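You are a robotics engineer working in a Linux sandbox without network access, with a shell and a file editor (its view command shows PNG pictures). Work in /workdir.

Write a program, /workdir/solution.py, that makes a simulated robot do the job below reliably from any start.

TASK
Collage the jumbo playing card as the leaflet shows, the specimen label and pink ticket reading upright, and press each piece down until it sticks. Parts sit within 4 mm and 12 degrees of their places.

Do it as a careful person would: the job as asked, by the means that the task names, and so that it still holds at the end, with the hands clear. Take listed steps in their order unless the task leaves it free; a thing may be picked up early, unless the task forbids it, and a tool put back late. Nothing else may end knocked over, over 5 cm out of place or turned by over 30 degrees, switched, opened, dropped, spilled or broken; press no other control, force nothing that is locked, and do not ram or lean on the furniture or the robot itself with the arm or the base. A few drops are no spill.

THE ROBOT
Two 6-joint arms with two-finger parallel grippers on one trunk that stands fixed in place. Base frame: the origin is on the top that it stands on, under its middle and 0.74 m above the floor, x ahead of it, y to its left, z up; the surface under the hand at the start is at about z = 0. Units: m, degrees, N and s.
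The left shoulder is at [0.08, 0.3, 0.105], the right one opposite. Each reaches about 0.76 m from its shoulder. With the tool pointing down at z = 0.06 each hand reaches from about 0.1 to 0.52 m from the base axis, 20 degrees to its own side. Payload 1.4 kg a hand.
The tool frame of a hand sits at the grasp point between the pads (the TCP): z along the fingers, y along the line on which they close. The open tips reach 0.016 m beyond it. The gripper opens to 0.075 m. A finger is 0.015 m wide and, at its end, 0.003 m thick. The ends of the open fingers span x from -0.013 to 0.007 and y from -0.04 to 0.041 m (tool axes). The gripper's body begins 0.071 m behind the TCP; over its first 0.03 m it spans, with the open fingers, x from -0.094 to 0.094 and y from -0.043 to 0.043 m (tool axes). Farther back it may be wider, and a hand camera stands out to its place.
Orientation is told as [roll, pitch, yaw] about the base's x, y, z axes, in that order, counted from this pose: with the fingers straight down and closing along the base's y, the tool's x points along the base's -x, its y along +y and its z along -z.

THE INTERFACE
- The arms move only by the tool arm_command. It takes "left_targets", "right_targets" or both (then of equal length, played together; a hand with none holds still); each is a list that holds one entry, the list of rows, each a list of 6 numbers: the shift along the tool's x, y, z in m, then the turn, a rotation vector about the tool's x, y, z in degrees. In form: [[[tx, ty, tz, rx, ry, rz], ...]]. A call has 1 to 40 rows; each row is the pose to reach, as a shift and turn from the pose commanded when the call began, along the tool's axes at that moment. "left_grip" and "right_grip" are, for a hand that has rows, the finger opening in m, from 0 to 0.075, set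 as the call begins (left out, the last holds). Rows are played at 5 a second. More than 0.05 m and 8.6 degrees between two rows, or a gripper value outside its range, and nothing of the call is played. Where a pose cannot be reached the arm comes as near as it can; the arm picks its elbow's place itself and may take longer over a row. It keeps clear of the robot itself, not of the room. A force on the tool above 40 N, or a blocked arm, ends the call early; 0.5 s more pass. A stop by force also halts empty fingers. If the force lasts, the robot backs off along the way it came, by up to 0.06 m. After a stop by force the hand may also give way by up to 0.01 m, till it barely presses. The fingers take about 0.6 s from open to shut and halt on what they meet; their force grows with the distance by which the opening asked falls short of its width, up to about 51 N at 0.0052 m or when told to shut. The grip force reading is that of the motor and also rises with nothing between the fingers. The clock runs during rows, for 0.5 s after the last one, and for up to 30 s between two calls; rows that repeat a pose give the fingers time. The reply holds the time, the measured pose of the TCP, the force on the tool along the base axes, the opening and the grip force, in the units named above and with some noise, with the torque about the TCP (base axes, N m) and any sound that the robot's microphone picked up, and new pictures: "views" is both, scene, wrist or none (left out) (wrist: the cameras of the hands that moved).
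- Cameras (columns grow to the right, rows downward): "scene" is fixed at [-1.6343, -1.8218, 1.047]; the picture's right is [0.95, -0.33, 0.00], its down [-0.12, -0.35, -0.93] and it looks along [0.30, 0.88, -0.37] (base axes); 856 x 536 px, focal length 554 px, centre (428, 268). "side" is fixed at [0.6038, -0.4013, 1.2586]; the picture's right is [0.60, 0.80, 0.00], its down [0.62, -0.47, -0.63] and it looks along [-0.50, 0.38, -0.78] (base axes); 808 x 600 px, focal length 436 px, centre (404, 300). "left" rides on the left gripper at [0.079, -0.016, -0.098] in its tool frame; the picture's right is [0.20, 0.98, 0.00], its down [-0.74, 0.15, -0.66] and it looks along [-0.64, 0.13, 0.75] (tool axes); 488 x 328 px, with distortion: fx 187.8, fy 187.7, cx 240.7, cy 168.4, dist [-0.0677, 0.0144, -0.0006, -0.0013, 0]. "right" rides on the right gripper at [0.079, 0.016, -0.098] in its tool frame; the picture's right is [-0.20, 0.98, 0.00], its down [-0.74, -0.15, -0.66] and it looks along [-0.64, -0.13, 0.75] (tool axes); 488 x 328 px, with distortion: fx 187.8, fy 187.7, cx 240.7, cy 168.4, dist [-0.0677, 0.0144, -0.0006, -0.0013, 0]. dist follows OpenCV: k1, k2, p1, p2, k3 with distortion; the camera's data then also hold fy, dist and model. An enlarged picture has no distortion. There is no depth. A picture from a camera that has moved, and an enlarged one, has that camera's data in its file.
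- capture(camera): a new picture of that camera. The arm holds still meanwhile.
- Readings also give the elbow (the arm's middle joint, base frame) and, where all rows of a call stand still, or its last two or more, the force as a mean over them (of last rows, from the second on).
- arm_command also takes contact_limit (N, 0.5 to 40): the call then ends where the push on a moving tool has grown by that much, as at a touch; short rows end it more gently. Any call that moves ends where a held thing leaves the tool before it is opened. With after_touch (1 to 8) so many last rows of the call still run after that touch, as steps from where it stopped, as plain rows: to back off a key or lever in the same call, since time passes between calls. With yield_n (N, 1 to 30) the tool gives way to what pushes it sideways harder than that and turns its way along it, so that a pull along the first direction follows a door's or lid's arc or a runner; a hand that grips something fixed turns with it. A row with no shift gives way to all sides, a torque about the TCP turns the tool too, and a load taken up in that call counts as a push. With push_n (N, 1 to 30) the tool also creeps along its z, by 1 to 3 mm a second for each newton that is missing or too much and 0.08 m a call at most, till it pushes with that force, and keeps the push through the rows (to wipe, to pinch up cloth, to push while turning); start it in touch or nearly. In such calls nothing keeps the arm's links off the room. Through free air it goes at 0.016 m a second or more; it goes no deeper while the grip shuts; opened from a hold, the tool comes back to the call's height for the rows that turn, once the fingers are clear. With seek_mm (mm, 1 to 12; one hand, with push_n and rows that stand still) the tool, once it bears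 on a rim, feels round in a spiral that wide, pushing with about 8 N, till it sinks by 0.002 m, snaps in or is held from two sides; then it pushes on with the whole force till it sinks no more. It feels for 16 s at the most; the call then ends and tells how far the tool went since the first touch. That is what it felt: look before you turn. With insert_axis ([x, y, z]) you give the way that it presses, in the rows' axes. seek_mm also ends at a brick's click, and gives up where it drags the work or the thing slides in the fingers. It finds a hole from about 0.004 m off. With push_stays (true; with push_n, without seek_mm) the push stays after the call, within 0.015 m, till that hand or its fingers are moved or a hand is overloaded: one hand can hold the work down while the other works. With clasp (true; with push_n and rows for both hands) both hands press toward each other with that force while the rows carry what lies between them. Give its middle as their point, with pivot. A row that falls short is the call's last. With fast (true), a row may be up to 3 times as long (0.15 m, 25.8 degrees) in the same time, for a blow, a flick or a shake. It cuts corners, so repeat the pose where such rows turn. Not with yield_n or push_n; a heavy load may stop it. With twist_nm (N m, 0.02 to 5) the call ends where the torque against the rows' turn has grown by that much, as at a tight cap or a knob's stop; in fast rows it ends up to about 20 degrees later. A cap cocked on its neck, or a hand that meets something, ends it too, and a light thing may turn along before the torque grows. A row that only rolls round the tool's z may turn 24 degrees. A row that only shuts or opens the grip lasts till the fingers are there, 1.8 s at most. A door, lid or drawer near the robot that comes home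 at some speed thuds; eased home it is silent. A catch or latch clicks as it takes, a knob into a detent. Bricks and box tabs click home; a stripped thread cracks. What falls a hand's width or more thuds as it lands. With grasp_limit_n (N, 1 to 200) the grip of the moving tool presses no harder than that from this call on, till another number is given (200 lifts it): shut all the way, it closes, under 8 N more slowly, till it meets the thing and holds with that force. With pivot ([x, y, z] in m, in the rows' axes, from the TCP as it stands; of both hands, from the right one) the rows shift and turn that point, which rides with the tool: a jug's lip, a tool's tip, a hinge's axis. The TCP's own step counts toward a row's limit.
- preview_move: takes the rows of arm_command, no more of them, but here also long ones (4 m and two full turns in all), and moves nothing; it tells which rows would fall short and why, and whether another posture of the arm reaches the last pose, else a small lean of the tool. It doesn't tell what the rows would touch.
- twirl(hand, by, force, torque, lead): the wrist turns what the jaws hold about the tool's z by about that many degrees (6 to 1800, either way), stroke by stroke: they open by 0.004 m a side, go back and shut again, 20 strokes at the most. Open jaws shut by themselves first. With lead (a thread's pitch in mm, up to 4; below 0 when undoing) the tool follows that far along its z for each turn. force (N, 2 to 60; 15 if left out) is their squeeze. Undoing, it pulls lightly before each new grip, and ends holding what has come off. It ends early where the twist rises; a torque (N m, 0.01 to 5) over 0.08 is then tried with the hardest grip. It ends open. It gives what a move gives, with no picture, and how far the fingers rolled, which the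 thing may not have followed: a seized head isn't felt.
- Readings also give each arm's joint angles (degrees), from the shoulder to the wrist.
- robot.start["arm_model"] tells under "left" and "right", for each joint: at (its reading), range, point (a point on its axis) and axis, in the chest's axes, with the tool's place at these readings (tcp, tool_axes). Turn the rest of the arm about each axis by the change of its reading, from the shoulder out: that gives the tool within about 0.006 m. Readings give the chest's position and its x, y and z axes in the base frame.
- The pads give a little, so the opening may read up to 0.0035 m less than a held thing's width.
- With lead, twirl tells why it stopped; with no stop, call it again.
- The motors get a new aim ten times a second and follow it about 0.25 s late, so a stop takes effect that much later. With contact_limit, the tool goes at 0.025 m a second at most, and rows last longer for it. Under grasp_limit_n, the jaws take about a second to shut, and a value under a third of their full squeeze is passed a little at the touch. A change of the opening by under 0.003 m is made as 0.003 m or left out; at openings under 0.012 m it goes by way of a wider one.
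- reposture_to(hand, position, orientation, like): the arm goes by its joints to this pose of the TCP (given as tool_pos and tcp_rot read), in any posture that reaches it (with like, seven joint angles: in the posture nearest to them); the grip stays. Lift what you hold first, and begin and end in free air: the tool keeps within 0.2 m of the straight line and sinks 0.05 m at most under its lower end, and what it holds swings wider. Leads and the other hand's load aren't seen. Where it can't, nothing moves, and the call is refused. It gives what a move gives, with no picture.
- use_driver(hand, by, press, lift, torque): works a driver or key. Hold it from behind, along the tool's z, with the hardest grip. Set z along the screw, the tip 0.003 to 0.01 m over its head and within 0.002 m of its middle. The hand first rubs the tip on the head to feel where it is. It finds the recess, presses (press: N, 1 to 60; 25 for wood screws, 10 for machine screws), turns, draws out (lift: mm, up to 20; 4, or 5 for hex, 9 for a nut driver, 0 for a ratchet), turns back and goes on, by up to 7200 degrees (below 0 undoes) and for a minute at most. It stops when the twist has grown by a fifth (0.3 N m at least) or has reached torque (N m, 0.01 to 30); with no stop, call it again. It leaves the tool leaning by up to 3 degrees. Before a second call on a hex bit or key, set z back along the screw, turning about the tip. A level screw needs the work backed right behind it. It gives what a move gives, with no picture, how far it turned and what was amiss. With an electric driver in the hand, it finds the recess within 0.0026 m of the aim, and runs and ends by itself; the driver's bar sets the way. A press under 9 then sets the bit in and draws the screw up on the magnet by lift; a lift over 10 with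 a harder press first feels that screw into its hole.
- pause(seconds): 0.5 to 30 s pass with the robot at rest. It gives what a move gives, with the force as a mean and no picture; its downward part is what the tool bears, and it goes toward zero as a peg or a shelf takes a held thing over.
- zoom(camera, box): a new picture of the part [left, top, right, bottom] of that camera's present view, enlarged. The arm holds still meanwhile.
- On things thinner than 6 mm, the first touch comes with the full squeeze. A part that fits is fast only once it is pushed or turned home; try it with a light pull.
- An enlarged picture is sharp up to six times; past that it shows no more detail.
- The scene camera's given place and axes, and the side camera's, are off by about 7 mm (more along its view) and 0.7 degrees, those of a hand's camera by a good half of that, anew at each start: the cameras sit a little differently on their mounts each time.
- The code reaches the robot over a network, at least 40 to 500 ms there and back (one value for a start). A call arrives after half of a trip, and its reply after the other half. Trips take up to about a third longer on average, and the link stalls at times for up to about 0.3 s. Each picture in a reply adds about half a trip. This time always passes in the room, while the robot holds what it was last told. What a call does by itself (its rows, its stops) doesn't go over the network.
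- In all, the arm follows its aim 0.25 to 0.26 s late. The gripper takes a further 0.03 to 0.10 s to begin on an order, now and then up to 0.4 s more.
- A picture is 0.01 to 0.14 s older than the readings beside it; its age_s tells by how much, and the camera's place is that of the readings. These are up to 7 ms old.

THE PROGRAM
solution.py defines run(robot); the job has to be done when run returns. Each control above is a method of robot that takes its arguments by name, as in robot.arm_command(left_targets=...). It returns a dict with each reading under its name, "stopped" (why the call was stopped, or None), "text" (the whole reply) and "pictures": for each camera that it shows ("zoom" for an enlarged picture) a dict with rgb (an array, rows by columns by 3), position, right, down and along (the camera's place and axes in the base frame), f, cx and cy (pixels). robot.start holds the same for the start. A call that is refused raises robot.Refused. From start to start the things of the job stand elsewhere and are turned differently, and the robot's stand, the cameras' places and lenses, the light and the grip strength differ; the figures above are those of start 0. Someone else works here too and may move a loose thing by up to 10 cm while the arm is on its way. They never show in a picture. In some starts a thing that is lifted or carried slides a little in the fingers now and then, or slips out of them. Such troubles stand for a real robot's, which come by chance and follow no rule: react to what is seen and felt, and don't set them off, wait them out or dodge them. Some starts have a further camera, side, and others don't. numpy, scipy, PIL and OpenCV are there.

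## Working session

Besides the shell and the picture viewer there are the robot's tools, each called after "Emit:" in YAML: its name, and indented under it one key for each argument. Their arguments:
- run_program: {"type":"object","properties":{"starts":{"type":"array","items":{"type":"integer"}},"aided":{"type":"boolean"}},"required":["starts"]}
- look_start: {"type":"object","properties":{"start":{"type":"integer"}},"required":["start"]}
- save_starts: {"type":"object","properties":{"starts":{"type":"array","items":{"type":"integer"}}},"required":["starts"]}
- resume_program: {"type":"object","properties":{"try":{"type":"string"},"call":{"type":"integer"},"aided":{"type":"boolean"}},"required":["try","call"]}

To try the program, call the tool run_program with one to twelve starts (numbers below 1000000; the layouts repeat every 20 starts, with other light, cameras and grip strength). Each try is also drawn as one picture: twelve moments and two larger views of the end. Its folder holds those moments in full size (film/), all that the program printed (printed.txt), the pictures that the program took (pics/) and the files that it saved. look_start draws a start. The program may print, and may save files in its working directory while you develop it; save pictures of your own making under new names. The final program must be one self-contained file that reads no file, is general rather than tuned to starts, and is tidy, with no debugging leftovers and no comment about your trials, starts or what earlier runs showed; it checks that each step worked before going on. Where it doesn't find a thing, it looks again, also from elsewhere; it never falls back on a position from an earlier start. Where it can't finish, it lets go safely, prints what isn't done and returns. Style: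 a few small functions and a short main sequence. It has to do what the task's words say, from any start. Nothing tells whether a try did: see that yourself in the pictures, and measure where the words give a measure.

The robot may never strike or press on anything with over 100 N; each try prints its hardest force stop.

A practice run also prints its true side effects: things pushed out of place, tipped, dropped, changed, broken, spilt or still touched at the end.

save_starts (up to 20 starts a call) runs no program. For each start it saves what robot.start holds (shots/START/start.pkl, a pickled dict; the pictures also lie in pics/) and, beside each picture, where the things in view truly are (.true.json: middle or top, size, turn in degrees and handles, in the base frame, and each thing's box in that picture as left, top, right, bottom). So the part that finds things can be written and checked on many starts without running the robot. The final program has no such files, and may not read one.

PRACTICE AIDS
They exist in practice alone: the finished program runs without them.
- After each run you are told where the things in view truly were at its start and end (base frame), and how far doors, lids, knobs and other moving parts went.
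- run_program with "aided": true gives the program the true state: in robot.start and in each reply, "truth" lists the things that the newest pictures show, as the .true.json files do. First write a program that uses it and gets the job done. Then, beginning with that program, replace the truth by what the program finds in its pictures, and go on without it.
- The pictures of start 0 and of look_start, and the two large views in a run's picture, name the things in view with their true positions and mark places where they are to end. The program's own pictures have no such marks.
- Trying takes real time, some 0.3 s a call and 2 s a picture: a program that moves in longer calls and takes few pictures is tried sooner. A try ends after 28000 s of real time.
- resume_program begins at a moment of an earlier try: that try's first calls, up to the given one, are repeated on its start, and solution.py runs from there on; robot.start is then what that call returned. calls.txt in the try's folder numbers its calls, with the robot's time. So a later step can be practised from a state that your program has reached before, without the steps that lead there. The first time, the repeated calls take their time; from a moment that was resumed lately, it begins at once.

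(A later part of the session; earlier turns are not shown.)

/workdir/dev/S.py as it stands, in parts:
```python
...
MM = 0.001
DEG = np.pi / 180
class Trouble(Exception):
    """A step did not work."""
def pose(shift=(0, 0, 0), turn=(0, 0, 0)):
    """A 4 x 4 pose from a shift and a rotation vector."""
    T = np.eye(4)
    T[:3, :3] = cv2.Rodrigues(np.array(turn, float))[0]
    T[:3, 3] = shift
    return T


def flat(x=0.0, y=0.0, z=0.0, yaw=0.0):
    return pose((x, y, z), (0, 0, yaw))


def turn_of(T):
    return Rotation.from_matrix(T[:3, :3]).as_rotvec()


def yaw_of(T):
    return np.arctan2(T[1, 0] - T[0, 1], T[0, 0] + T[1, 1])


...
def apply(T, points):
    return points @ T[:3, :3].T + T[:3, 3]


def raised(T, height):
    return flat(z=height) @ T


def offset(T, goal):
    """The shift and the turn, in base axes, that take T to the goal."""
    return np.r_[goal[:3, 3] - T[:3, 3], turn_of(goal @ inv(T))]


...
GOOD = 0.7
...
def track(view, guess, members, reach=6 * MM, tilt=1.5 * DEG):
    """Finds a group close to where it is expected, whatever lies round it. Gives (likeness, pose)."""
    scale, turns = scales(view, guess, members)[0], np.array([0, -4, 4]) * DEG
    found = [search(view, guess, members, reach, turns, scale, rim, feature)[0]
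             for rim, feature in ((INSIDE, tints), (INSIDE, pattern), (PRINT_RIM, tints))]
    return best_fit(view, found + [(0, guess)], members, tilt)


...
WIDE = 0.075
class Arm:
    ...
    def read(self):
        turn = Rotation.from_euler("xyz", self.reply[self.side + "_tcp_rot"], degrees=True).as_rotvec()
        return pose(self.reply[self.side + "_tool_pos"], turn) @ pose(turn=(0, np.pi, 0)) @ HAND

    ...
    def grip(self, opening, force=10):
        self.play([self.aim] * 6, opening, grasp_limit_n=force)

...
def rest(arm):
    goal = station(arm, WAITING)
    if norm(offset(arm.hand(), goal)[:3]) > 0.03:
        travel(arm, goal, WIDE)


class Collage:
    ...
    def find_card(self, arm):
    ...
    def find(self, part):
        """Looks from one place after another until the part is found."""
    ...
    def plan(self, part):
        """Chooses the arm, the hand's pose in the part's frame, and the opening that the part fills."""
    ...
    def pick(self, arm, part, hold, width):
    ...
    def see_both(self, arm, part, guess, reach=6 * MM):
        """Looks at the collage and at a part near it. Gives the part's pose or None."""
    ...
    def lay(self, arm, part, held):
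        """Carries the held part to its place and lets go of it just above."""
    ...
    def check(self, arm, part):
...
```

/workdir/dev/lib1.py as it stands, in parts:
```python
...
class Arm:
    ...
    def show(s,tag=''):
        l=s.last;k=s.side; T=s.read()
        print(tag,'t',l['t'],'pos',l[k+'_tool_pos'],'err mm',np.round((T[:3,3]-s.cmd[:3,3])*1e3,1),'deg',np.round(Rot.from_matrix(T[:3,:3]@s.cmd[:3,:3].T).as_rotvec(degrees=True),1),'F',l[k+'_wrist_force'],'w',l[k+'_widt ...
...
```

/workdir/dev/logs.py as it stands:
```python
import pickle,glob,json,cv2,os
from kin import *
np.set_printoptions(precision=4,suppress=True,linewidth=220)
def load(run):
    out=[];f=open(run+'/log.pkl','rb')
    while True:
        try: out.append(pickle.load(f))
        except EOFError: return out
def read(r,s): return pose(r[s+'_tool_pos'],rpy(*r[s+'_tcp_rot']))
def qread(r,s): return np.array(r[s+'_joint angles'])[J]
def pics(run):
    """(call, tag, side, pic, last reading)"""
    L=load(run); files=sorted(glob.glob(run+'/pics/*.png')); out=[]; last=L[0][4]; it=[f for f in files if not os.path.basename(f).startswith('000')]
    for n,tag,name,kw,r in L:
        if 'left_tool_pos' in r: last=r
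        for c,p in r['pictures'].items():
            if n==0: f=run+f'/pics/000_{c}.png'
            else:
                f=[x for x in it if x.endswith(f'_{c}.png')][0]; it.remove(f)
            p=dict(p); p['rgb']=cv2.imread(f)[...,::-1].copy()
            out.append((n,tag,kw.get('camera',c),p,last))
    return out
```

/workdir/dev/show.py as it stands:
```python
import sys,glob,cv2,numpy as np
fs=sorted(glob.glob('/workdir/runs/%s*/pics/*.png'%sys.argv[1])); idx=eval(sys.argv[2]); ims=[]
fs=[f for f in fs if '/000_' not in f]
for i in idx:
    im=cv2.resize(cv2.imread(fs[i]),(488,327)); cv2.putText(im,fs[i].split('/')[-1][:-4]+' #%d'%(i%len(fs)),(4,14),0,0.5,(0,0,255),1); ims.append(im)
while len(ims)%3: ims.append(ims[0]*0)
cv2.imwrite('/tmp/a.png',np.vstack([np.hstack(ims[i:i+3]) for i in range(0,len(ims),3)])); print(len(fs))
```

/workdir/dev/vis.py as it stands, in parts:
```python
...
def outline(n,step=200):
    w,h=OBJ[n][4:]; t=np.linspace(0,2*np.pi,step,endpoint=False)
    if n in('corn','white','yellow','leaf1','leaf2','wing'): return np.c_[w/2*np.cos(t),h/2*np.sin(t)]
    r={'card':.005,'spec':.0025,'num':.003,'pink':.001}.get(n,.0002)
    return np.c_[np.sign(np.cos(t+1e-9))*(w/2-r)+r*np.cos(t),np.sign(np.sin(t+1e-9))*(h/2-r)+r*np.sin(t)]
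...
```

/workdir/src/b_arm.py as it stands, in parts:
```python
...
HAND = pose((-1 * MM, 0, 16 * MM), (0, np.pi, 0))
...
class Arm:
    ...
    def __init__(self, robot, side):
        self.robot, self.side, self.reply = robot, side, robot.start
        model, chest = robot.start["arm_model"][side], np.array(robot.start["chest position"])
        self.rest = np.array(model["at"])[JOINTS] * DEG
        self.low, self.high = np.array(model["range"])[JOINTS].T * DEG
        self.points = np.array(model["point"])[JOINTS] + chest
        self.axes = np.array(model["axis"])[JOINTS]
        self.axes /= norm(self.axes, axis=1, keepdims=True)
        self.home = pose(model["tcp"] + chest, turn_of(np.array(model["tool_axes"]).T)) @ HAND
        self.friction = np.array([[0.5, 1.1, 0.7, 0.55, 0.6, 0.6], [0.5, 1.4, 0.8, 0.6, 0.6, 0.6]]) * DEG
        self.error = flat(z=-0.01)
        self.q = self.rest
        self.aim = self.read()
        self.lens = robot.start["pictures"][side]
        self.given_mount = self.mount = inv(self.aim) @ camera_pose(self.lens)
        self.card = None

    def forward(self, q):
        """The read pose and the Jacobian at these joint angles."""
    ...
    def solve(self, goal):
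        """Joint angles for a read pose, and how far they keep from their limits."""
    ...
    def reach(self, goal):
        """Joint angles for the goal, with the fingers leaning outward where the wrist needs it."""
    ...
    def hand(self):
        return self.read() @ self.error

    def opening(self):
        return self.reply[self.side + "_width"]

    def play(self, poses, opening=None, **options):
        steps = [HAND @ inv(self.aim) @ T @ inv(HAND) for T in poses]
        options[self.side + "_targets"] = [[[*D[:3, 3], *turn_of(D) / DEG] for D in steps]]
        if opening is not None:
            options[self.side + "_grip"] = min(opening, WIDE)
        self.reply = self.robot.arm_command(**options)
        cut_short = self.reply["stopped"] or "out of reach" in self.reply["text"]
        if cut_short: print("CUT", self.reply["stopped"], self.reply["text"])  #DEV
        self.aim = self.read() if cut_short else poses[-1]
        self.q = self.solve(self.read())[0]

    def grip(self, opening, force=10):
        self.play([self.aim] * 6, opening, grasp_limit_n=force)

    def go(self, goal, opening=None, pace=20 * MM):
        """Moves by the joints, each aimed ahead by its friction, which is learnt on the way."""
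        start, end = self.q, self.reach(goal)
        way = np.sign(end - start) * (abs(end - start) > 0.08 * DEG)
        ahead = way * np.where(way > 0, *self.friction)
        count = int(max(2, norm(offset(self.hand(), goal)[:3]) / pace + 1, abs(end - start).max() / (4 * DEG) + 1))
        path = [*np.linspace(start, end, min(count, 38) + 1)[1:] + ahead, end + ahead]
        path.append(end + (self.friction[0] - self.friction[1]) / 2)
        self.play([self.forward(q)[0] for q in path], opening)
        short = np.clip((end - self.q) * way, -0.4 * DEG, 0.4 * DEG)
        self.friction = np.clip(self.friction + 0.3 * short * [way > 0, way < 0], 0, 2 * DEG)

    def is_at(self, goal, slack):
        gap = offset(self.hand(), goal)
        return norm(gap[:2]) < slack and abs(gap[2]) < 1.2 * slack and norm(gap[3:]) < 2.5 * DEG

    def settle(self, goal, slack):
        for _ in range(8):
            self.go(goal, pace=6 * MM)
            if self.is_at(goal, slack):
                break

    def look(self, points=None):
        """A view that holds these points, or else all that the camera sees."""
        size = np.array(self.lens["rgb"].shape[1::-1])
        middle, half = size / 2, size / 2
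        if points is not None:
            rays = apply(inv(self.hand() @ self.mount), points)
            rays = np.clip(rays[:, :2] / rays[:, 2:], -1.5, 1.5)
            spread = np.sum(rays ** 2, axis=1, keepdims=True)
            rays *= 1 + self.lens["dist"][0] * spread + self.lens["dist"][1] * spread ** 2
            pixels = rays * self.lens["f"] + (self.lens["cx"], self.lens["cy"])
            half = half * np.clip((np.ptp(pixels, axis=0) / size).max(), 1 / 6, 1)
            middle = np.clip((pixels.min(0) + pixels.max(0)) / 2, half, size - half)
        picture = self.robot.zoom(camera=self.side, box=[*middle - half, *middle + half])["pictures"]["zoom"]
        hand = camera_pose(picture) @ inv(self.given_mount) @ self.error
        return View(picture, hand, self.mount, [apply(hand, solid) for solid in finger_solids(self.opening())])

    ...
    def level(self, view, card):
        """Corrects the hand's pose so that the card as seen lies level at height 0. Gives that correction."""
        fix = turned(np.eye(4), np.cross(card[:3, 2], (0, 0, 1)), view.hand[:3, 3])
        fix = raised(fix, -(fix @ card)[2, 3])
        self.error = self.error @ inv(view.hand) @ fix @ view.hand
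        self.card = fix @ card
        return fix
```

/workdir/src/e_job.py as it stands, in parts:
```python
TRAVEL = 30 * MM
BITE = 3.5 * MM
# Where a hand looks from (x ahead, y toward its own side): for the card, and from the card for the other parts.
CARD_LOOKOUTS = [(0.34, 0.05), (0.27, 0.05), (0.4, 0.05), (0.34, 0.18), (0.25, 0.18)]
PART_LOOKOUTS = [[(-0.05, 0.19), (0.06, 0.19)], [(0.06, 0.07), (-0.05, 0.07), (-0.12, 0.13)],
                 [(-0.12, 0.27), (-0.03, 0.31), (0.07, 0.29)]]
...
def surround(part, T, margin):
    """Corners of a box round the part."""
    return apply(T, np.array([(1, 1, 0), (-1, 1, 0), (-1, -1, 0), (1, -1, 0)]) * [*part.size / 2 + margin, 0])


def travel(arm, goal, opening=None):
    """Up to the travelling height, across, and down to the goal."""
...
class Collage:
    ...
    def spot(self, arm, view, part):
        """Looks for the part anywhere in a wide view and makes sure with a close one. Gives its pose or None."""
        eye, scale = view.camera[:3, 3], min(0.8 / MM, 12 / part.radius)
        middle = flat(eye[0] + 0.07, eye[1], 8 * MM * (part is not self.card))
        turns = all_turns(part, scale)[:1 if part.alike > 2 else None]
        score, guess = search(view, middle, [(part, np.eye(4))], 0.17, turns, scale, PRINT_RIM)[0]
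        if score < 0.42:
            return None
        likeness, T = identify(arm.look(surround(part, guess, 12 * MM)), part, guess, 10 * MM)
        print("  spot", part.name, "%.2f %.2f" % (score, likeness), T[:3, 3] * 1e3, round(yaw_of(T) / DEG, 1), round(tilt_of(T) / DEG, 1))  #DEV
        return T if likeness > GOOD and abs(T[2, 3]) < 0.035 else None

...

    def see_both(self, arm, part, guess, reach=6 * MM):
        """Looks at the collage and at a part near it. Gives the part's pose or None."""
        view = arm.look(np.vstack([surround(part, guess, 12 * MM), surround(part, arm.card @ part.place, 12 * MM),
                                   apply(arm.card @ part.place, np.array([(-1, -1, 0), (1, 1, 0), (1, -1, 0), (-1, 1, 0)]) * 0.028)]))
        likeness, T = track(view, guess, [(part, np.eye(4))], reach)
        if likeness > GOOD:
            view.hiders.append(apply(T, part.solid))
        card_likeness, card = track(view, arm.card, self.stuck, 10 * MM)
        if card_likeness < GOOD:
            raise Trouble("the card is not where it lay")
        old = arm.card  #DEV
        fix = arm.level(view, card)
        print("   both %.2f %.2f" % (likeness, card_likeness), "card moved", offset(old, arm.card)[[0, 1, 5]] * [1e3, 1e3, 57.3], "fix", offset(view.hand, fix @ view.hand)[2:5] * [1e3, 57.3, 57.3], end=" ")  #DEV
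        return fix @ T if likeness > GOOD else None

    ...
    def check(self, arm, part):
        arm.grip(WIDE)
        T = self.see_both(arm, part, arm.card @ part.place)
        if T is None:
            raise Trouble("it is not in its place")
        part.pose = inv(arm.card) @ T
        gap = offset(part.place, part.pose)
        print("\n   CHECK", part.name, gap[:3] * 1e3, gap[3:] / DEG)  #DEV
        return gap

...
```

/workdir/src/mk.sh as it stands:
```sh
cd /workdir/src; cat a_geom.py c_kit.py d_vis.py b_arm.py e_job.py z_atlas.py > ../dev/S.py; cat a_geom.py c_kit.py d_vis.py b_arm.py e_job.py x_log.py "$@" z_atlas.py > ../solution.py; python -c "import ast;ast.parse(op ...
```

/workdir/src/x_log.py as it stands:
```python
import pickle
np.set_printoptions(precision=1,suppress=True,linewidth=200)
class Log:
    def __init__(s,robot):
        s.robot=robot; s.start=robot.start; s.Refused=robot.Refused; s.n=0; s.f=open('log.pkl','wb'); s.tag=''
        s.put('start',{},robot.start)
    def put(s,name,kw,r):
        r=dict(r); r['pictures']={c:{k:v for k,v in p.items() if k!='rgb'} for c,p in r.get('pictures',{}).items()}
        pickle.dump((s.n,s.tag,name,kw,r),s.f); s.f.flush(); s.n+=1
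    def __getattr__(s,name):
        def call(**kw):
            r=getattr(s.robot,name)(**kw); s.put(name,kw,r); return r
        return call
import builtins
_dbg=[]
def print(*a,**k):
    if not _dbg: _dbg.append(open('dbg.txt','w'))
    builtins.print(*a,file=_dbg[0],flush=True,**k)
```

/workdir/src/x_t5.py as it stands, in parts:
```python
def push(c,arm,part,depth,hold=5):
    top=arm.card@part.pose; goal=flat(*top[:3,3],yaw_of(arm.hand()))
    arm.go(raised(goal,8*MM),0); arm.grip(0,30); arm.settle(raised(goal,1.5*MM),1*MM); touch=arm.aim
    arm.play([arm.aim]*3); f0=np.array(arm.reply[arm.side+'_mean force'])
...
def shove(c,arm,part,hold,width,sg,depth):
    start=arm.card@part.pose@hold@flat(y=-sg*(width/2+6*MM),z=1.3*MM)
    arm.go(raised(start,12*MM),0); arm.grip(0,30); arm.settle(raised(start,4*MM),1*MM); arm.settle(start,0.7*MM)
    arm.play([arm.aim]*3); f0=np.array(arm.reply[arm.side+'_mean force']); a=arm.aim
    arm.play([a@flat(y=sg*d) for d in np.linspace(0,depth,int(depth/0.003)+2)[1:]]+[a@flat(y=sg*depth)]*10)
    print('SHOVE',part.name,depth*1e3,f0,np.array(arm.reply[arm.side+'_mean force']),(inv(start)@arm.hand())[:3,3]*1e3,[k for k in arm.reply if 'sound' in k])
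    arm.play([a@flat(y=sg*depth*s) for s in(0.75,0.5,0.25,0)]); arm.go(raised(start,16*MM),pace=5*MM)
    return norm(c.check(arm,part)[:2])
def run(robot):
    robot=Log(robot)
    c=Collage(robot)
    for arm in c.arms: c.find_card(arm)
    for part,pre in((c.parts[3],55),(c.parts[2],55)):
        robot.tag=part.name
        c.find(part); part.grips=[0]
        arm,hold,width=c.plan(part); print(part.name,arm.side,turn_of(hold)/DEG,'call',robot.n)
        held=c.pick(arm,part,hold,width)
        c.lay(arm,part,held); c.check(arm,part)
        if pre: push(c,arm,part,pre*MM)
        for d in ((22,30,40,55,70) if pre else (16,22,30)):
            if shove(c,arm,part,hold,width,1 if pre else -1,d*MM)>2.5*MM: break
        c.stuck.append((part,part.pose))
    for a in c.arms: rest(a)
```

```bash
cd /workdir; grep -E "SHOVE|PUSH|CHECK|call" $(ls -d runs/* | tail -1)/dbg.txt | cut -c1-200
```

```text
pink ticket left [ 0.  0. 90.] call 24
   CHECK pink ticket [ 0.1  0.3 -0.1] [-0.2  0.1 -0.3]
PUSH 55.0 [-0.5  0.3  0.1] [ 2.   1.6 21.6] [ 1.9 -2.4 -2.2] []
SHOVE pink ticket 22.0 [-1.7  2.2 -0.8] [ 2.9 -5.8  2.1] [ 0.9  4.9 -1. ] []
   CHECK pink ticket [ 0.1  0.3 -0. ] [-0.1 -0.1 -0.4]
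SHOVE pink ticket 30.0 [-0.6  0.8 -0.6] [ 2.9 -7.3  1.4] [ 1.6  5.  -1.2] []
   CHECK pink ticket [ 0.1  0.3 -0.1] [-0.  -0.  -0.4]
SHOVE pink ticket 40.0 [ 1.4 -1.2  0.2] [ 1.9 -8.9  0.7] [ 0.9  5.6 -0.9] []
   CHECK pink ticket [-3.6  0.7 -0. ] [ 0.  -0.  -1.1]
script strip left [ 0.  0. 90.] call 102
   CHECK script strip [ 0.3  0.4 -0.2] [-0.1 -0.   0. ]
PUSH 55.0 [-0.1 -0.4 -0.4] [ 1.9  0.8 21.1] [ 2.  -2.8 -2.1] []
SHOVE script strip 22.0 [ 1.  -0.3  0.1] [ 3.8 -5.9  1.6] [ 1.5  4.9 -1.1] []
   CHECK script strip [-2.   0.4  0. ] [-0.2 -0.1  0.1]
SHOVE script strip 30.0 [-1.5  1.1 -0.9] [ 3.9 -4.   1.6] [ 0.8 19.2 -1.4] []
```

```bash
cd /workdir/src; python - <<'E'
s=open('x_t5.py').read()
a=s.index("def run(")
s=s[:a].replace("return norm(c.check(arm,part)[:2])","""old=part.pose; arm.grip(WIDE); T=c.see_both(arm,part,arm.card@part.pose,14*MM); part.pose=inv(arm.card)@T
    print('\\nMOVED',offset(old,part.pose)[:3]*1e3,'now off',offset(part.place,part.pose)[:3]*1e3); return norm(offset(old,part.pose)[:2])""")+'''def run(robot):
    robot=Log(robot)
    c=Collage(robot)
    for arm in c.arms: c.find_card(arm)
    def put(i,shift=(0,0)):
        part=c.parts[i]; robot.tag=part.name; c.find(part); part.grips=[0]; part.place=flat(shift[0]*MM,shift[1]*MM)@part.place
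        arm,hold,width=c.plan(part); print(part.name,arm.side,'call',robot.n)
        held=c.pick(arm,part,hold,width); c.lay(arm,part,held); c.check(arm,part); return arm,part,hold,width
    arm,part,hold,width=put(3,(10,0)); push(c,arm,part,30*MM); shove(c,arm,part,hold,width,1,19*MM); c.stuck.append((part,part.pose))
    arm,part,hold,width=put(0,(3,0))
    for d in (0,4,7,10):
        if d: push(c,arm,part,d*MM)
        if shove(c,arm,part,hold,width,1,17*MM)<0.8*MM: break
    for a in c.arms: rest(a)
'''
open('x_t5.py','w').write(s)
E
sh mk.sh x_t5.py
```

```text
(no output)
```

Emit:
run_program:
  starts: [0]
  aided: true

```text
start 0: the program ran to its end; ended at 180 s after 113 calls; force stops 0; side effects: none; picture: runs/018_start0/film.png
truly, at the start (base frame, m): sky panel middle [0.435, 0.16, 0.02], turned -90.0 degrees; blue script strip middle [0.435, 0.25, 0.02], turned -90.0 degrees; lace border middle [0.265, 0.185, 0.02], turned -90.0 degrees; specimen label middle [0.33, 0.16, 0.02], turned -90.0 degrees; pink ticket middle [0.33, 0.24, 0.02], turned -90.0 degrees; finch cutout middle [0.45, -0.104, 0.02], turned -90.0 degrees; large cornflower middle [0.45, -0.185, 0.02], turned -90.0 degrees; leaf cutout middle [0.265, -0.175, 0.02], turned -90.0 degrees; bird number label middle [0.29, 0.3, 0.02], turned 0.0 degrees; wing cutout middle [0.36, -0.105, 0.02], turned -70.0 degrees; small white flower middle [0.36, -0.175, 0.02], turned -90.0 degrees; yellow flower center middle [0.36, -0.24, 0.02], turned -90.0 degrees; king of clubs card middle [0.365, 0.02, 0.011], turned -90.0 degrees; collage project board middle [0.365, 0.02, 0.009], turned -90.0 degrees; collage leaflet middle [0.629, 0.03, 0.133], turned -90.0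 degrees
truly, at the end (base frame, m): sky panel middle [0.378, 0.009, 0.014], turned -90.0 degrees; blue script strip middle [0.435, 0.25, 0.02], turned -90.0 degrees; lace border middle [0.265, 0.185, 0.02], turned -90.0 degrees; specimen label middle [0.33, 0.16, 0.02], turned -90.0 degrees; pink ticket middle [0.326, -0.003, 0.014], turned -90.0 degrees; finch cutout middle [0.45, -0.104, 0.02], turned -90.0 degrees; large cornflower middle [0.45, -0.185, 0.02], turned -90.0 degrees; leaf cutout middle [0.265, -0.175, 0.02], turned -90.0 degrees; bird number label middle [0.29, 0.3, 0.02], turned 0.0 degrees; small white flower middle [0.36, -0.175, 0.02], turned -90.0 degrees; yellow flower center middle [0.36, -0.24, 0.02], turned -90.0 degrees; king of clubs card middle [0.365, 0.02, 0.011], turned -90.0 degrees; collage project board middle [0.365, 0.02, 0.009], turned -90.0 degrees
```

```bash
cd /workdir; grep -E "SHOVE|PUSH|CHECK|call|MOVED" $(ls -d runs/* | tail -1)/dbg.txt | cut -c1-200
```

```text
pink ticket left call 24
   CHECK pink ticket [-0.2 -0.3 -0.2] [-0.2  0.1 -0.3]
PUSH 30.0 [ 0.1 -0.2 -0.3] [ 2.9 -1.4 12.6] [ 1.  -1.2 -1.2] []
SHOVE pink ticket 19.0 [-1.2  1.2 -0.4] [ 3.5 -5.9  2.2] [ 1.1  5.  -1.4] []
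MOVED [-0. -0.  0.] now off [-0.2 -0.3 -0.2]
sky panel left call 76
   CHECK sky panel [0.3 0.  0. ] [-0.1 -0.4  0. ]
SHOVE sky panel 17.0 [-4.2  3.3 -1.3] [ 3.7 -5.4  1.5] [-0.3  4.7 -1. ] []
MOVED [-0.2  0.  -0.1] now off [ 0.2  0.  -0.1]
```

```bash
cd /workdir/src; python - <<'E'
s=open('b_arm.py').read()
a=s.index("    def play("); b=s.index("    def look(")
s=s[:a]+'''    def play(self, poses, opening=None, **options):
        steps = [HAND @ inv(self.aim) @ T @ inv(HAND) for T in poses]
        options[self.side + "_targets"] = [[[*D[:3, 3], *turn_of(D) / DEG] for D in steps]]
        if opening is not None:
            options[self.side + "_grip"] = min(opening, WIDE)
        self.reply = self.robot.arm_command(**options)
        self.aim, self.q = poses[-1], self.solve(self.read())[0]
        if self.reply["stopped"] or "out of reach" in self.reply["text"]:
            print("CUT", self.reply["stopped"], self.reply["text"])  #DEV
            self.aim, self.adrift = self.read(), True
            raise Trouble(self.reply["stopped"] or "out of reach")

    def regain(self):
        """After a call was cut short: rises into free air and gives the arm a known aim again."""
        self.play([raised(self.aim, height * MM) for height in range(5, 45, 5)])
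        position, orientation = (self.reply[self.side + name] for name in ("_tool_pos", "_tcp_rot"))
        self.aim = self.read()
        self.reply = self.robot.reposture_to(hand=self.side, position=position, orientation=orientation,
                                             like=self.reply[self.side + "_joint angles"])
        self.q, self.adrift = self.solve(self.read())[0], False

    def grip(self, opening, force=10):
        self.play([self.aim] * 6, opening, grasp_limit_n=force)

    def path(self, goal, pace):
        """Joint angles on the way to the goal, and how far ahead of them each joint's friction needs the aim."""
        end = self.reach(goal)
        way = np.sign(end - self.q) * (abs(end - self.q) > 0.08 * DEG)
        count = max(2, norm(offset(self.hand(), goal)[:3]) / pace + 1, abs(end - self.q).max() / (4 * DEG) + 1)
        return np.linspace(self.q, end, min(int(count), 38) + 1)[1:], way * np.where(way > 0, *self.friction), way

    def go(self, goal, opening=None, pace=20 * MM):
        """Moves through free air and learns the joints' friction from how far they fall short."""
        path, ahead, way = self.path(goal, pace)
        aims = [*path + ahead, path[-1] + ahead, path[-1] + (self.friction[0] - self.friction[1]) / 2]
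        self.play([self.forward(q)[0] for q in aims], opening)
        short = np.clip((path[-1] - self.q) * way, -0.4 * DEG, 0.4 * DEG)
        self.friction = np.clip(self.friction + 0.3 * short * [way > 0, way < 0], 0, 2 * DEG)

    def bear_down(self, depth):
        """Aims that far below the hand and holds still. Gives the force with which it is held up."""
        path, ahead, _ = self.path(raised(self.hand(), -depth), 4 * MM)
        self.play([self.forward(q + ahead)[0] for q in [*path] + [path[-1]] * 8])
        return self.reply[self.side + "_wrist_force"][2]

    def is_at(self, goal, slack):
        gap = offset(self.hand(), goal)
        return norm(gap[:2]) < slack and abs(gap[2]) < 1.2 * slack and norm(gap[3:]) < 2.5 * DEG

    def settle(self, goal, slack, clearance=np.inf):
        """Closes in on the goal, but stays where it is once it has sunk by the clearance below it."""
        for _ in range(8):
            self.go(goal, pace=6 * MM)
            if self.is_at(goal, slack) or offset(self.hand(), goal)[2] > clearance:
                break

'''+s[b:]
s=s.replace("        self.card = None\n","        self.card, self.adrift = None, False\n")
open('b_arm.py','w').write(s)

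s=open('e_job.py').read()
s=s.replace("return T if likeness > GOOD and abs(T[2, 3]) < 0.035 else None","return T if likeness > max(GOOD, 1.08 - score / 2) and abs(T[2, 3]) < 0.035 else None")
a=s.index("    def see_both(")
s=s[:a]+'''    def see_both(self, arm, part, guess):
        """Looks at the collage and at a part on or above its place. Gives the part's pose."""
        around = [surround(part, T, max(12 * MM, 30 * MM - part.size.min() / 2)) for T in (guess, arm.card @ part.place)]
        view = arm.look(np.vstack(around))
        likeness, T = track(view, guess, [(part, np.eye(4))])
        if likeness < GOOD:
            print("   both %.2f" % likeness)  #DEV
            part.pose = None
            raise Trouble("it has slipped away")
        view.hiders.append(apply(T, part.solid))
        card_likeness, card = track(view, arm.card, self.stuck, 10 * MM)
        if card_likeness < GOOD:
            print("   both %.2f %.2f" % (likeness, card_likeness))  #DEV
            raise Trouble("the card is not where it lay")
        old = arm.card  #DEV
        fix = arm.level(view, card)
        print("   both %.2f %.2f" % (likeness, card_likeness), "card moved", offset(old, arm.card)[[0, 1, 5]] * [1e3, 1e3, 57.3], "fix", offset(view.hand, fix @ view.hand)[2:5] * [1e3, 57.3, 57.3], end=" ")  #DEV
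        return fix @ T

    def floor(self, points):
        """The greatest height of the collage near these points of the card frame."""
        return max(at[2, 3] for part, at in self.stuck for point in apply(inv(at), points)[:, :2]
                   if part is self.card
                   or cv2.pointPolygonTest(part.outline[:, :2].astype(np.float32), point, True) > -2 * MM)

    def lay(self, arm, part, held):
        """Carries the held part to its place and lets go of it just above."""
        tips = np.array([(x, side * (arm.opening() / 2 + y), 0)
                         for x in (-6 * MM, 0, 6 * MM) for y in (1 * MM, 4 * MM, 7 * MM) for side in (1, -1)])
        part.pose = None
        travel(arm, raised(arm.card @ part.place @ inv(held), 20 * MM))
        for step in range(8):
            T = self.see_both(arm, part, arm.hand() @ held)
            held = inv(arm.hand()) @ T
            ends = apply(part.place @ inv(held), tips)
            lift = max(CLEARANCE, self.floor(ends) - ends[:, 2].min() + 1.5 * MM)
            goal = raised(arm.card @ part.place @ inv(held), lift)
            print("held", held[:3, 3] * 1e3, turn_of(held) / DEG, "lift %.1f" % (lift * 1e3), "gap", offset(arm.hand(), goal)[:3] * 1e3)  #DEV
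            if arm.is_at(goal, 1.1 * MM) or offset(arm.hand(), goal)[2] > lift - 0.7 * MM:
                break
            if step == 0:
                arm.settle(raised(goal, 5 * MM), 2 * MM)
            else:
                arm.settle(goal, 0.8 * MM, lift - 0.7 * MM)
        arm.grip(arm.opening() + 9 * MM)

    def check(self, arm, part):
        """Lifts the hand off the part and makes sure that it lies in its place."""
        arm.go(raised(arm.hand(), 14 * MM), pace=4 * MM)
        arm.grip(WIDE)
        part.pose = inv(arm.card) @ self.see_both(arm, part, arm.card @ part.place)
        gap = offset(part.place, part.pose)
        print("\\n   CHECK", part.name, gap[:3] * 1e3, gap[3:] / DEG)  #DEV
        if norm(gap[:2]) > 3.3 * MM or norm(gap[3:]) > 10 * DEG:
            raise Trouble("it lies askew")

    def press(self, arm, part):
        """Presses the part's middle with the shut fingers."""
        top = flat(*(arm.card @ part.pose)[:2, 3], part.place[2, 3], yaw_of(arm.hand()))
        arm.go(raised(top, 8 * MM), 0)
        arm.grip(0, 30)
        arm.settle(raised(top, 2.5 * MM), 1.2 * MM, 2 * MM)
        for depth in (26 * MM, 36 * MM, 46 * MM):
            force = arm.bear_down(depth)
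            print("   press %2.0f" % (depth * 1e3), np.array(arm.reply[arm.side + "_wrist_force"]), offset(top, arm.hand())[:3] * 1e3)  #DEV
            if force > PRESS and abs(offset(top, arm.hand())[2]) < 4.5 * MM:
                return
        raise Trouble("the press did not bear on it")

    def add(self, part):
        """Sticks one part into its place, starting afresh when a step fails."""
        for tries_left in range(5, -1, -1):
            try:
                self.find(part)
                arm, hold, width = self.plan(part)
                print(part.name, arm.side, turn_of(hold) / DEG, "call", arm.robot.n)  #DEV
                self.lay(arm, part, self.pick(arm, part, hold, width))
                self.check(arm, part)
                self.press(arm, part)
                self.check(arm, part)
                self.stuck.append((part, part.pose))
                return
            except Trouble as trouble:
                print("TROUBLE", part.name, trouble)  #DEV
                self.let_go()
                if not tries_left:
                    raise

    def let_go(self):
        for arm in self.arms:
            if arm.adrift:
                arm.regain()
            if arm.opening() < WIDE - 5 * MM:
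                arm.grip(arm.opening() + 9 * MM)
                arm.go(raised(arm.hand(), 15 * MM), pace=5 * MM)
'''
s=s.replace("BITE = 3.5 * MM\n","BITE = 3.5 * MM\nCLEARANCE = 2.5 * MM\nPRESS = 10\n")
s=s.replace("part.pose = inv(arm.card) @ self.see_both(arm, part, arm.card @ part.place)","T = self.see_both(arm, part, arm.card @ part.place)\n        part.pose = inv(arm.card) @ T")
open('e_job.py','w').write(s)
E
cat > x_t6.py <<'E'
def run(robot):
    robot=Log(robot)
    c=Collage(robot)
    for arm in c.arms: c.find_card(arm)
    for part in c.parts:
        robot.tag=part.name
        c.add(part)
    for a in c.arms: rest(a)
E
sh mk.sh x_t6.py
```

```text
(no output)
```

Emit:
run_program:
  starts: [0]

```text
start 0: the program crashed; ended at 88 s after 54 calls; force stops 0; side effects: cg panel is still touched; picture: runs/019_start0/film.png
truly, at the start (base frame, m): sky panel middle [0.435, 0.16, 0.02], turned -90.0 degrees; blue script strip middle [0.435, 0.25, 0.02], turned -90.0 degrees; lace border middle [0.265, 0.185, 0.02], turned -90.0 degrees; specimen label middle [0.33, 0.16, 0.02], turned -90.0 degrees; pink ticket middle [0.33, 0.24, 0.02], turned -90.0 degrees; finch cutout middle [0.45, -0.104, 0.02], turned -90.0 degrees; large cornflower middle [0.45, -0.185, 0.02], turned -90.0 degrees; leaf cutout middle [0.265, -0.175, 0.02], turned -90.0 degrees; bird number label middle [0.29, 0.3, 0.02], turned 0.0 degrees; wing cutout middle [0.36, -0.105, 0.02], turned -70.0 degrees; small white flower middle [0.36, -0.175, 0.02], turned -90.0 degrees; yellow flower center middle [0.36, -0.24, 0.02], turned -90.0 degrees; king of clubs card middle [0.365, 0.02, 0.011], turned -90.0 degrees; collage project board middle [0.365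, 0.02, 0.009], turned -90.0 degrees; collage leaflet middle [0.629, 0.03, 0.133], turned -90.0 degrees
truly, at the end (base frame, m): sky panel middle [0.378, 0.012, 0.014], turned -90.0 degrees; blue script strip middle [0.435, 0.25, 0.02], turned -90.0 degrees; lace border middle [0.265, 0.185, 0.02], turned -90.0 degrees; specimen label middle [0.33, 0.16, 0.02], turned -90.0 degrees; pink ticket middle [0.33, 0.24, 0.02], turned -90.0 degrees; finch cutout middle [0.45, -0.104, 0.02], turned -90.0 degrees; large cornflower middle [0.45, -0.185, 0.02], turned -90.0 degrees; leaf cutout middle [0.265, -0.175, 0.02], turned -90.0 degrees; bird number label middle [0.29, 0.3, 0.02], turned 0.0 degrees; small white flower middle [0.36, -0.175, 0.02], turned -90.0 degrees; yellow flower center middle [0.36, -0.24, 0.02], turned -90.0 degrees; king of clubs card middle [0.365, 0.02, 0.011], turned -90.0 degrees; collage project board middle [0.365, 0.02, 0.009], turned -90.0 degrees; collage leaflet middle [0.629, 0.03, 0.133], turned -90.0 degrees
Traceback (most recent call last):
  File "solution.py", line 776, in run
    c.add(part)
    ~~~~~^^^^^^
  File "solution.py", line 736, in add
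    self.check(arm, part)
    ~~~~~~~~~~^^^^^^^^^^^
  File "solution.py", line 704, in check
    arm.go(raised(arm.hand(), 14 * MM), pace=4 * MM)
    ~~~~~~^^^^^^^^^^^^^^^^^^^^^^^^^^^^^^^^^^^^^^^^^^
  File "solution.py", line 449, in go
    self.play([self.forward(q)[0] for q in aims], opening)
    ~~~~~~~~~^^^^^^^^^^^^^^^^^^^^^^^^^^^^^^^^^^^^^^^^^^^^^
  File "solution.py", line 419, in play
    self.reply = self.robot.arm_command(**options)
                 ~~~~~~~~~~~~~~~~~~~~~~^^^^^^^^^^^
  File "solution.py", line 763, in call
    r=getattr(s.robot,name)(**kw); s.put(name,kw,r); return r
Refused: row 1 steps farther than a row can; nothing moved
```

```bash
cd /workdir; grep -vE "pick gap|loose|spot" $(ls -d runs/* | tail -1)/dbg.txt | sed -e 's/card moved.*held/held/' -e 's/card moved.*//' | cut -c1-150
```

```text
mount left [-3.2  2.6 -1.8] 0.98
card left [364.1  22.5   0. ] -90.96254348808617 error [  0.    0.  -12.8] [ 1.  -2.5 -0. ]
mount right [ 2.7  2.  -0.5] 0.96
card right [371.4   7.2   0. ] -90.85120616868582 error [  0.   -0.  -11.2] [ 2.9 -3.4  0. ]
sky panel left [ 0.  0. 90.] call 29
   grip 55.599999999999994 56.00000000000001 8.4
   both 0.96 0.97 held [-0.2  0.1  2.9] [ -0.1  -0.4 -90.1] lift 2.5 gap [  0.8   0.3 -17.1]
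   both 0.96 0.97 held [-0.7  0.3  3.3] [ -0.1  -0.5 -90.2] lift 2.5 gap [ 1.  -0.8 -4.6]
   both 0.96 0.97 held [-0.2  0.1  3.2] [ -0.   -0.5 -90.2] lift 2.5 gap [-0.5  0.2  0.4]
   both 0.97 0.98 
   CHECK sky panel [ 0.2  0.5 -0.1] [-0.1 -0.2 -0.1]
   press 26 [ 3.4 -1.9 15. ] [ 0.5 -1.8 -1.3]
```

```bash
cd /workdir/src; python - <<'E'
s=open('b_arm.py').read()
s=s.replace('''        steps = [HAND @ inv(self.aim) @ T @ inv(HAND) for T in poses]
        options[self.side + "_targets"] = [[[*D[:3, 3], *turn_of(D) / DEG] for D in steps]]
''','''        rows = [np.r_[D[:3, 3], turn_of(D) / DEG] for D in HAND @ inv(self.aim) @ np.array(poses) @ inv(HAND)]
        lead_in = min(int(max(norm(rows[0][:3]) / 0.03, norm(rows[0][3:]) / 7)), 4)
        rows = [*np.linspace(0, rows[0], lead_in + 2)[1:-1], *rows]
        options[self.side + "_targets"] = [np.array(rows).tolist()]
''').replace("min(int(count), 38)","min(int(count), 34)")
open('b_arm.py','w').write(s)
E
sh mk.sh x_t6.py; cat > ../dev/sum.sh <<'E'
# brief log of a run
grep -vE "pick gap|loose|spot" $1/dbg.txt | sed -e 's/card moved.*held/held/' -e 's/card moved.*//' | cut -c1-150
E
```

```text
(no output)
```

Emit:
run_program:
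  starts: [0]

```text
start 0: the program crashed; ended at 1009 s after 595 calls; force stops 0; side effects: none; picture: runs/020_start0/film.png
truly, at the start (base frame, m): sky panel middle [0.435, 0.16, 0.02], turned -90.0 degrees; blue script strip middle [0.435, 0.25, 0.02], turned -90.0 degrees; lace border middle [0.265, 0.185, 0.02], turned -90.0 degrees; specimen label middle [0.33, 0.16, 0.02], turned -90.0 degrees; pink ticket middle [0.33, 0.24, 0.02], turned -90.0 degrees; finch cutout middle [0.45, -0.104, 0.02], turned -90.0 degrees; large cornflower middle [0.45, -0.185, 0.02], turned -90.0 degrees; leaf cutout middle [0.265, -0.175, 0.02], turned -90.0 degrees; bird number label middle [0.29, 0.3, 0.02], turned 0.0 degrees; wing cutout middle [0.36, -0.105, 0.02], turned -70.0 degrees; small white flower middle [0.36, -0.175, 0.02], turned -90.0 degrees; yellow flower center middle [0.36, -0.24, 0.02], turned -90.0 degrees; king of clubs card middle [0.365, 0.02, 0.011], turned -90.0 degrees; collage project board middle [0.365, 0.02, 0.009], turned -90.0 degrees; collage leaflet middle [0.629, 0.03, 0.133], turned -90.0 degrees
truly, at the end (base frame, m): sky panel middle [0.376, 0.013, 0.014], turned -90.0 degrees; blue script strip middle [0.371, 0.052, 0.014], turned -90.0 degrees; lace border middle [0.312, 0.021, 0.014], turned -90.0 degrees; specimen label middle [0.326, 0.041, 0.014], turned -90.0 degrees; pink ticket middle [0.326, 0.007, 0.014], turned -90.0 degrees; finch cutout middle [0.402, 0.012, 0.018], turned -90.0 degrees; large cornflower middle [0.368, 0.012, 0.018], turned -90.0 degrees; leaf cutout middle [0.344, 0.027, 0.018], turned -98.0 degrees; bird number label middle [0.29, 0.3, 0.02], turned 0.0 degrees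; small white flower middle [0.36, -0.175, 0.02], turned -90.0 degrees; yellow flower center middle [0.36, -0.24, 0.02], turned -90.0 degrees; king of clubs card middle [0.365, 0.021, 0.011], turned -90.0 degrees; collage project board middle [0.365, 0.02, 0.009], turned -90.0 degrees; collage leaflet middle [0.629, 0.03, 0.133], turned -90.0 degrees
Traceback (most recent call last):
  File "solution.py", line 778, in run
    c.add(part)
    ~~~~~^^^^^^
  File "solution.py", line 732, in add
    self.find(part)
    ~~~~~~~~~^^^^^^
  File "solution.py", line 601, in find
    raise Trouble("it is not to be seen")
<run_path>.Trouble: it is not to be seen
```

```bash
cd /workdir; sh dev/sum.sh $(ls -d runs/* | tail -1)
```

```text
mount left [-3.2  2.6 -1.7] 0.98
card left [364.1  22.5   0. ] -90.93849894612327 error [  0.    0.  -12.8] [ 1.  -2.5 -0. ]
mount right [ 2.7  2.  -0.4] 0.98
card right [371.1   7.5   0. ] -90.7658259872842 error [  0.   -0.  -11.1] [ 2.9 -3.3  0. ]
sky panel left [ 0.  0. 90.] call 31
   grip 55.4 56.00000000000001 7.6
   both 0.96 0.97 held [-0.  -0.   3.4] [ -0.3  -0.6 -90.3] lift 2.5 gap [  0.3  -0.6 -17.3]
   both 0.96 0.97 held [0.2 0.3 3.4] [ -0.3  -0.7 -90.2] lift 2.5 gap [-0.3 -1.  -3.8]
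   both 0.96 0.97 held [-0.   0.3  3.4] [ -0.4  -0.6 -90.2] lift 2.5 gap [ 2.1 -0.4  1.9]
   both 0.97 0.97 
   CHECK sky panel [-0.4 -2.1 -0.1] [-0.1 -0.3 -0.2]
   press 26 [ 3.  -1.2 14.2] [ 0.6 -1.9 -1.1]
   both 0.97 0.97 
   CHECK sky panel [-0.4 -2.1 -0. ] [-0.1 -0.3 -0.2]
lace border left [0. 0. 0.] call 69
   grip 11.4 12.0 18.0
   both 0.96 0.96 held [0.7 0.1 3.8] [-1.3 -2.9 -0.2] lift 2.5 gap [  1.6   1.4 -18.6]
   both 0.97 0.96 held [0.8 0.1 4. ] [-1.5 -2.9 -0.3] lift 2.5 gap [ 1.   1.3 -6.2]
   both 0.97 0.96 held [0.6 0.  4. ] [-1.5 -2.9 -0.3] lift 2.5 gap [-0.7 -0.3 -0.4]
   both 0.97 0.95 
   CHECK lace border [-0.1  0.7 -0.4] [-0.1 -0.4  0.2]
   press 26 [ 0.7 -3.2 15. ] [ 0.9 -0.7 -1.4]
   both 0.96 0.94 
   CHECK lace border [-0.1  0.7 -0.4] [-0.  -0.4  0.2]
script strip left [ 0.  0. 90.] call 104
   grip 14.6 15.000000000000004 11.3
   both 0.89 0.97 held [0.9 0.2 3.6] [ -0.6   1.3 -90.2] lift 5.3 gap [  1.1   1.8 -13.2]
   both 0.91 0.95 held [0.7 0.1 3.4] [ -0.5   1.6 -90.2] lift 5.1 gap [ 0.6 -0.3 -6.8]
   both 0.90 0.97 held [0.5 0.  3.7] [ -0.4   1.6 -90.3] lift 5.5 gap [ 1.3 -0.   0.8]
   both 0.91 0.96 held [0.9 0.1 3.9] [ -0.6   1.7 -90.2] lift 5.7 gap [-0.8  0.5 -0.1]
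   both 0.97 0.97 
   CHECK script strip [ 0.3  0.6 -0.1] [ 0.  -0.2  0. ]
   press 26 [ 3.8 -0.6 14.5] [-1.  -1.  -1.2]
   both 0.97 0.97 
   CHECK script strip [ 0.3  0.8 -0.4] [ 0.2 -0.3  0. ]
pink ticket left [ 0.  0. 90.] call 141
   grip 25.2 26.000000000000004 12.3
   both 0.97 0.97 held [-0.2  0.2  2.7] [  0.5  -0.5 -89.8] lift 4.2 gap [  1.    0.5 -15.3]
   both 0.97 0.98 held [0.2 0.1 2.6] [  0.6  -0.6 -89.8] lift 3.7 gap [ 0.1 -1.5 -3.5]
   both 0.97 0.97 held [-0.3  0.   2.5] [  0.6  -0.7 -89.9] lift 4.1 gap [-0.9 -0.1 -0.1]
   both 0.98 0.97 
   CHECK pink ticket [-0.1  0.7 -0.5] [ 0.6  0.1 -0.1]
   press 26 [ 3.1 -0.4 14.7] [ 0.3 -1.7 -1.7]
   both 0.98 0.97 
   CHECK pink ticket [-0.1  0.7 -0.5] [0.5 0.2 0. ]
specimen label left [ 0.  0. 90.] call 170
   grip 33.300000000000004 34.0 12.2
   both 0.96 0.97 held [0.4 0.2 2.3] [  0.3  -1.1 -89.8] lift 3.7 gap [ -0.5   0.9 -17.7]
   both 0.96 0.98 held [ 0.7 -0.   2.2] [  0.2  -1.2 -90. ] lift 3.6 gap [ 0.1 -0.3 -5.2]
   both 0.96 0.97 held [0.5 0.3 2. ] [  0.2  -1.1 -89.9] lift 3.4 gap [-0.2  0.2 -0.2]
   both 0.98 0.97 
   CHECK specimen label [0.3 0.  0.1] [-0.1 -0.9  0.1]
   press 26 [ 4.2 -0.7 16.3] [ 0.6 -2.  -1.8]
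   both 0.97 0.97 
   CHECK specimen label [0.3 0.  0. ] [-0.  -0.9  0.2]
leaf right [  0.   0. 180.] call 218
   grip 10.9 12.0 20.3
   both 0.93 0.96 held [-0.2  0.5  3.8] [   0.7    1.1 -179.7] lift 2.5 gap [  2.9  -2.4 -17.4]
   both 0.94 0.95 held [-0.1  0.1  3. ] [   0.5    1.6 -179.7] lift 2.5 gap [-2.2  0.7 -4.7]
   both 0.94 0.96 held [0.3 0.4 3.1] [   0.7    2.1 -179.7] lift 2.5 gap [-0.6 -0.1  0.5]
   both 0.95 0.95 
   CHECK leaf [-0.5  0.7 -0.4] [ 0.  -0.2 -0.1]
   press 26 [ 2.6  3.4 11.7] [-0.9 -0.1 -1. ]
   both 0.95 0.95 
   CHECK leaf [-0.6  0.8 -0.6] [ 0.3 -0.3 -0.1]
leaf right [  0.   0. 180.] call 252
   grip 10.9 12.0 18.0
   both 0.94 0.95 held [0.8 0.3 2.9] [  -0.7   -0.  -180. ] lift 2.5 gap [  1.   -0.6 -18.2]
   both 0.92 0.95 held [0.7 0.7 3.9] [  -0.8   -0.1 -179.9] lift 2.5 gap [-0.3  0.4 -7.1]
   both 0.92 0.95 held [ 0.6 -0.   3.4] [  1.    0.3 179.9] lift 2.5 gap [-0.4 -0.1  1.3]
   both 0.92 0.95 held [0.6 0.4 3.5] [  -1.1   -0.4 -180. ] lift 2.5 gap [ 0.8  0.5 -0.4]
   both 0.96 0.94 
   CHECK leaf [ 0.3 -0.8 -0.3] [ 0.5 -0.4  0.1]
   press 26 [ 0.6  3.  14.7] [ 0.3 -0.9 -1.6]
   both 0.96 0.94 
   CHECK leaf [ 0.1 -0.8 -0.6] [ 0.2 -0.2  0.2]
cornflower right [ 0.  0. 90.] call 293
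   grip 32.0 33.0 12.7
   both 0.96 0.95 held [ 1.  -0.3  2.8] [  0.3  -0.1 -90.2] lift 2.5 gap [  0.9   5.  -17. ]
   both 0.96 0.95 held [0.6 0.1 2.8] [  0.3  -0.  -90.1] lift 2.5 gap [-1.6 -0.  -4.9]
   both 0.96 0.93 held [ 0.6 -0.3  2.7] [  0.4  -0.2 -90.1] lift 2.5 gap [-0.9  0.2  2.7]
   both 0.97 0.95 
   CHECK cornflower [0.1 0.7 0.1] [ 0.1 -0.1 -0.1]
   press 26 [4.1 3.  7.8] [ 1.5  1.6 -0.3]
   press 36 [ 3.1 -0.2 18.1] [-0.2  3.3 -2.1]
   both 0.97 0.94 
   CHECK cornflower [0.1 0.7 0.1] [ 0.1 -0.2 -0.2]
finch right [ 0.  0. 42.] call 334
   grip 18.5 21.309955650045293 12.2
   both 0.96 0.94 held [0.4 2.5 3.8] [ -0.9  -2.4 -41.2] lift 6.1 gap [  0.1  -0.3 -15.9]
   both 0.95 0.94 held [0.8 2.5 3.6] [ -1.2  -2.9 -41.1] lift 6.1 gap [-1.4  1.  -5.6]
   both 0.95 0.94 held [0.6 2.5 3.6] [ -1.5  -3.  -41. ] lift 6.2 gap [0.  1.1 1.6]
   both 0.95 0.94 held [0.6 2.3 3.6] [ -1.4  -3.  -41.1] lift 6.2 gap [-0.4 -0.2 -0.7]
   both 0.97 0.95 
   CHECK finch [-0.2  0.2  0.5] [-0.5 -0.9 -0.1]
   press 26 [ 2.9 -0.5 13.7] [-0.8  1.2 -0.6]
   both 0.96 0.95 
   CHECK finch [-0.2  0.2  0.4] [-0.8 -0.8 -0.2]
wing right [  0.   0. 180.] call 381
   grip 10.9 12.0 13.7
   both 0.86 0.19
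TROUBLE wing the card is not where it lay
TROUBLE wing it is not to be seen
TROUBLE wing it is not to be seen
TROUBLE wing it is not to be seen
TROUBLE wing it is not to be seen
TROUBLE wing it is not to be seen
```

```bash
cd /workdir/dev; python - <<'E'
import vis,glob
L=vis.load('../runs/020_start0'); k=0; idx=[]
for n,t,name,kw,r in L[1:]:
    if name=='zoom':
        if t=='wing': idx.append(k)
        k+=1
print(idx[:8])
import os; os.system('python show.py 020 "%s"'%([idx[0]-3,idx[0]-1]+idx[1:5]))
E
```

```text
212
[117, 118, 119, 120, 121, 122, 123, 124]
```

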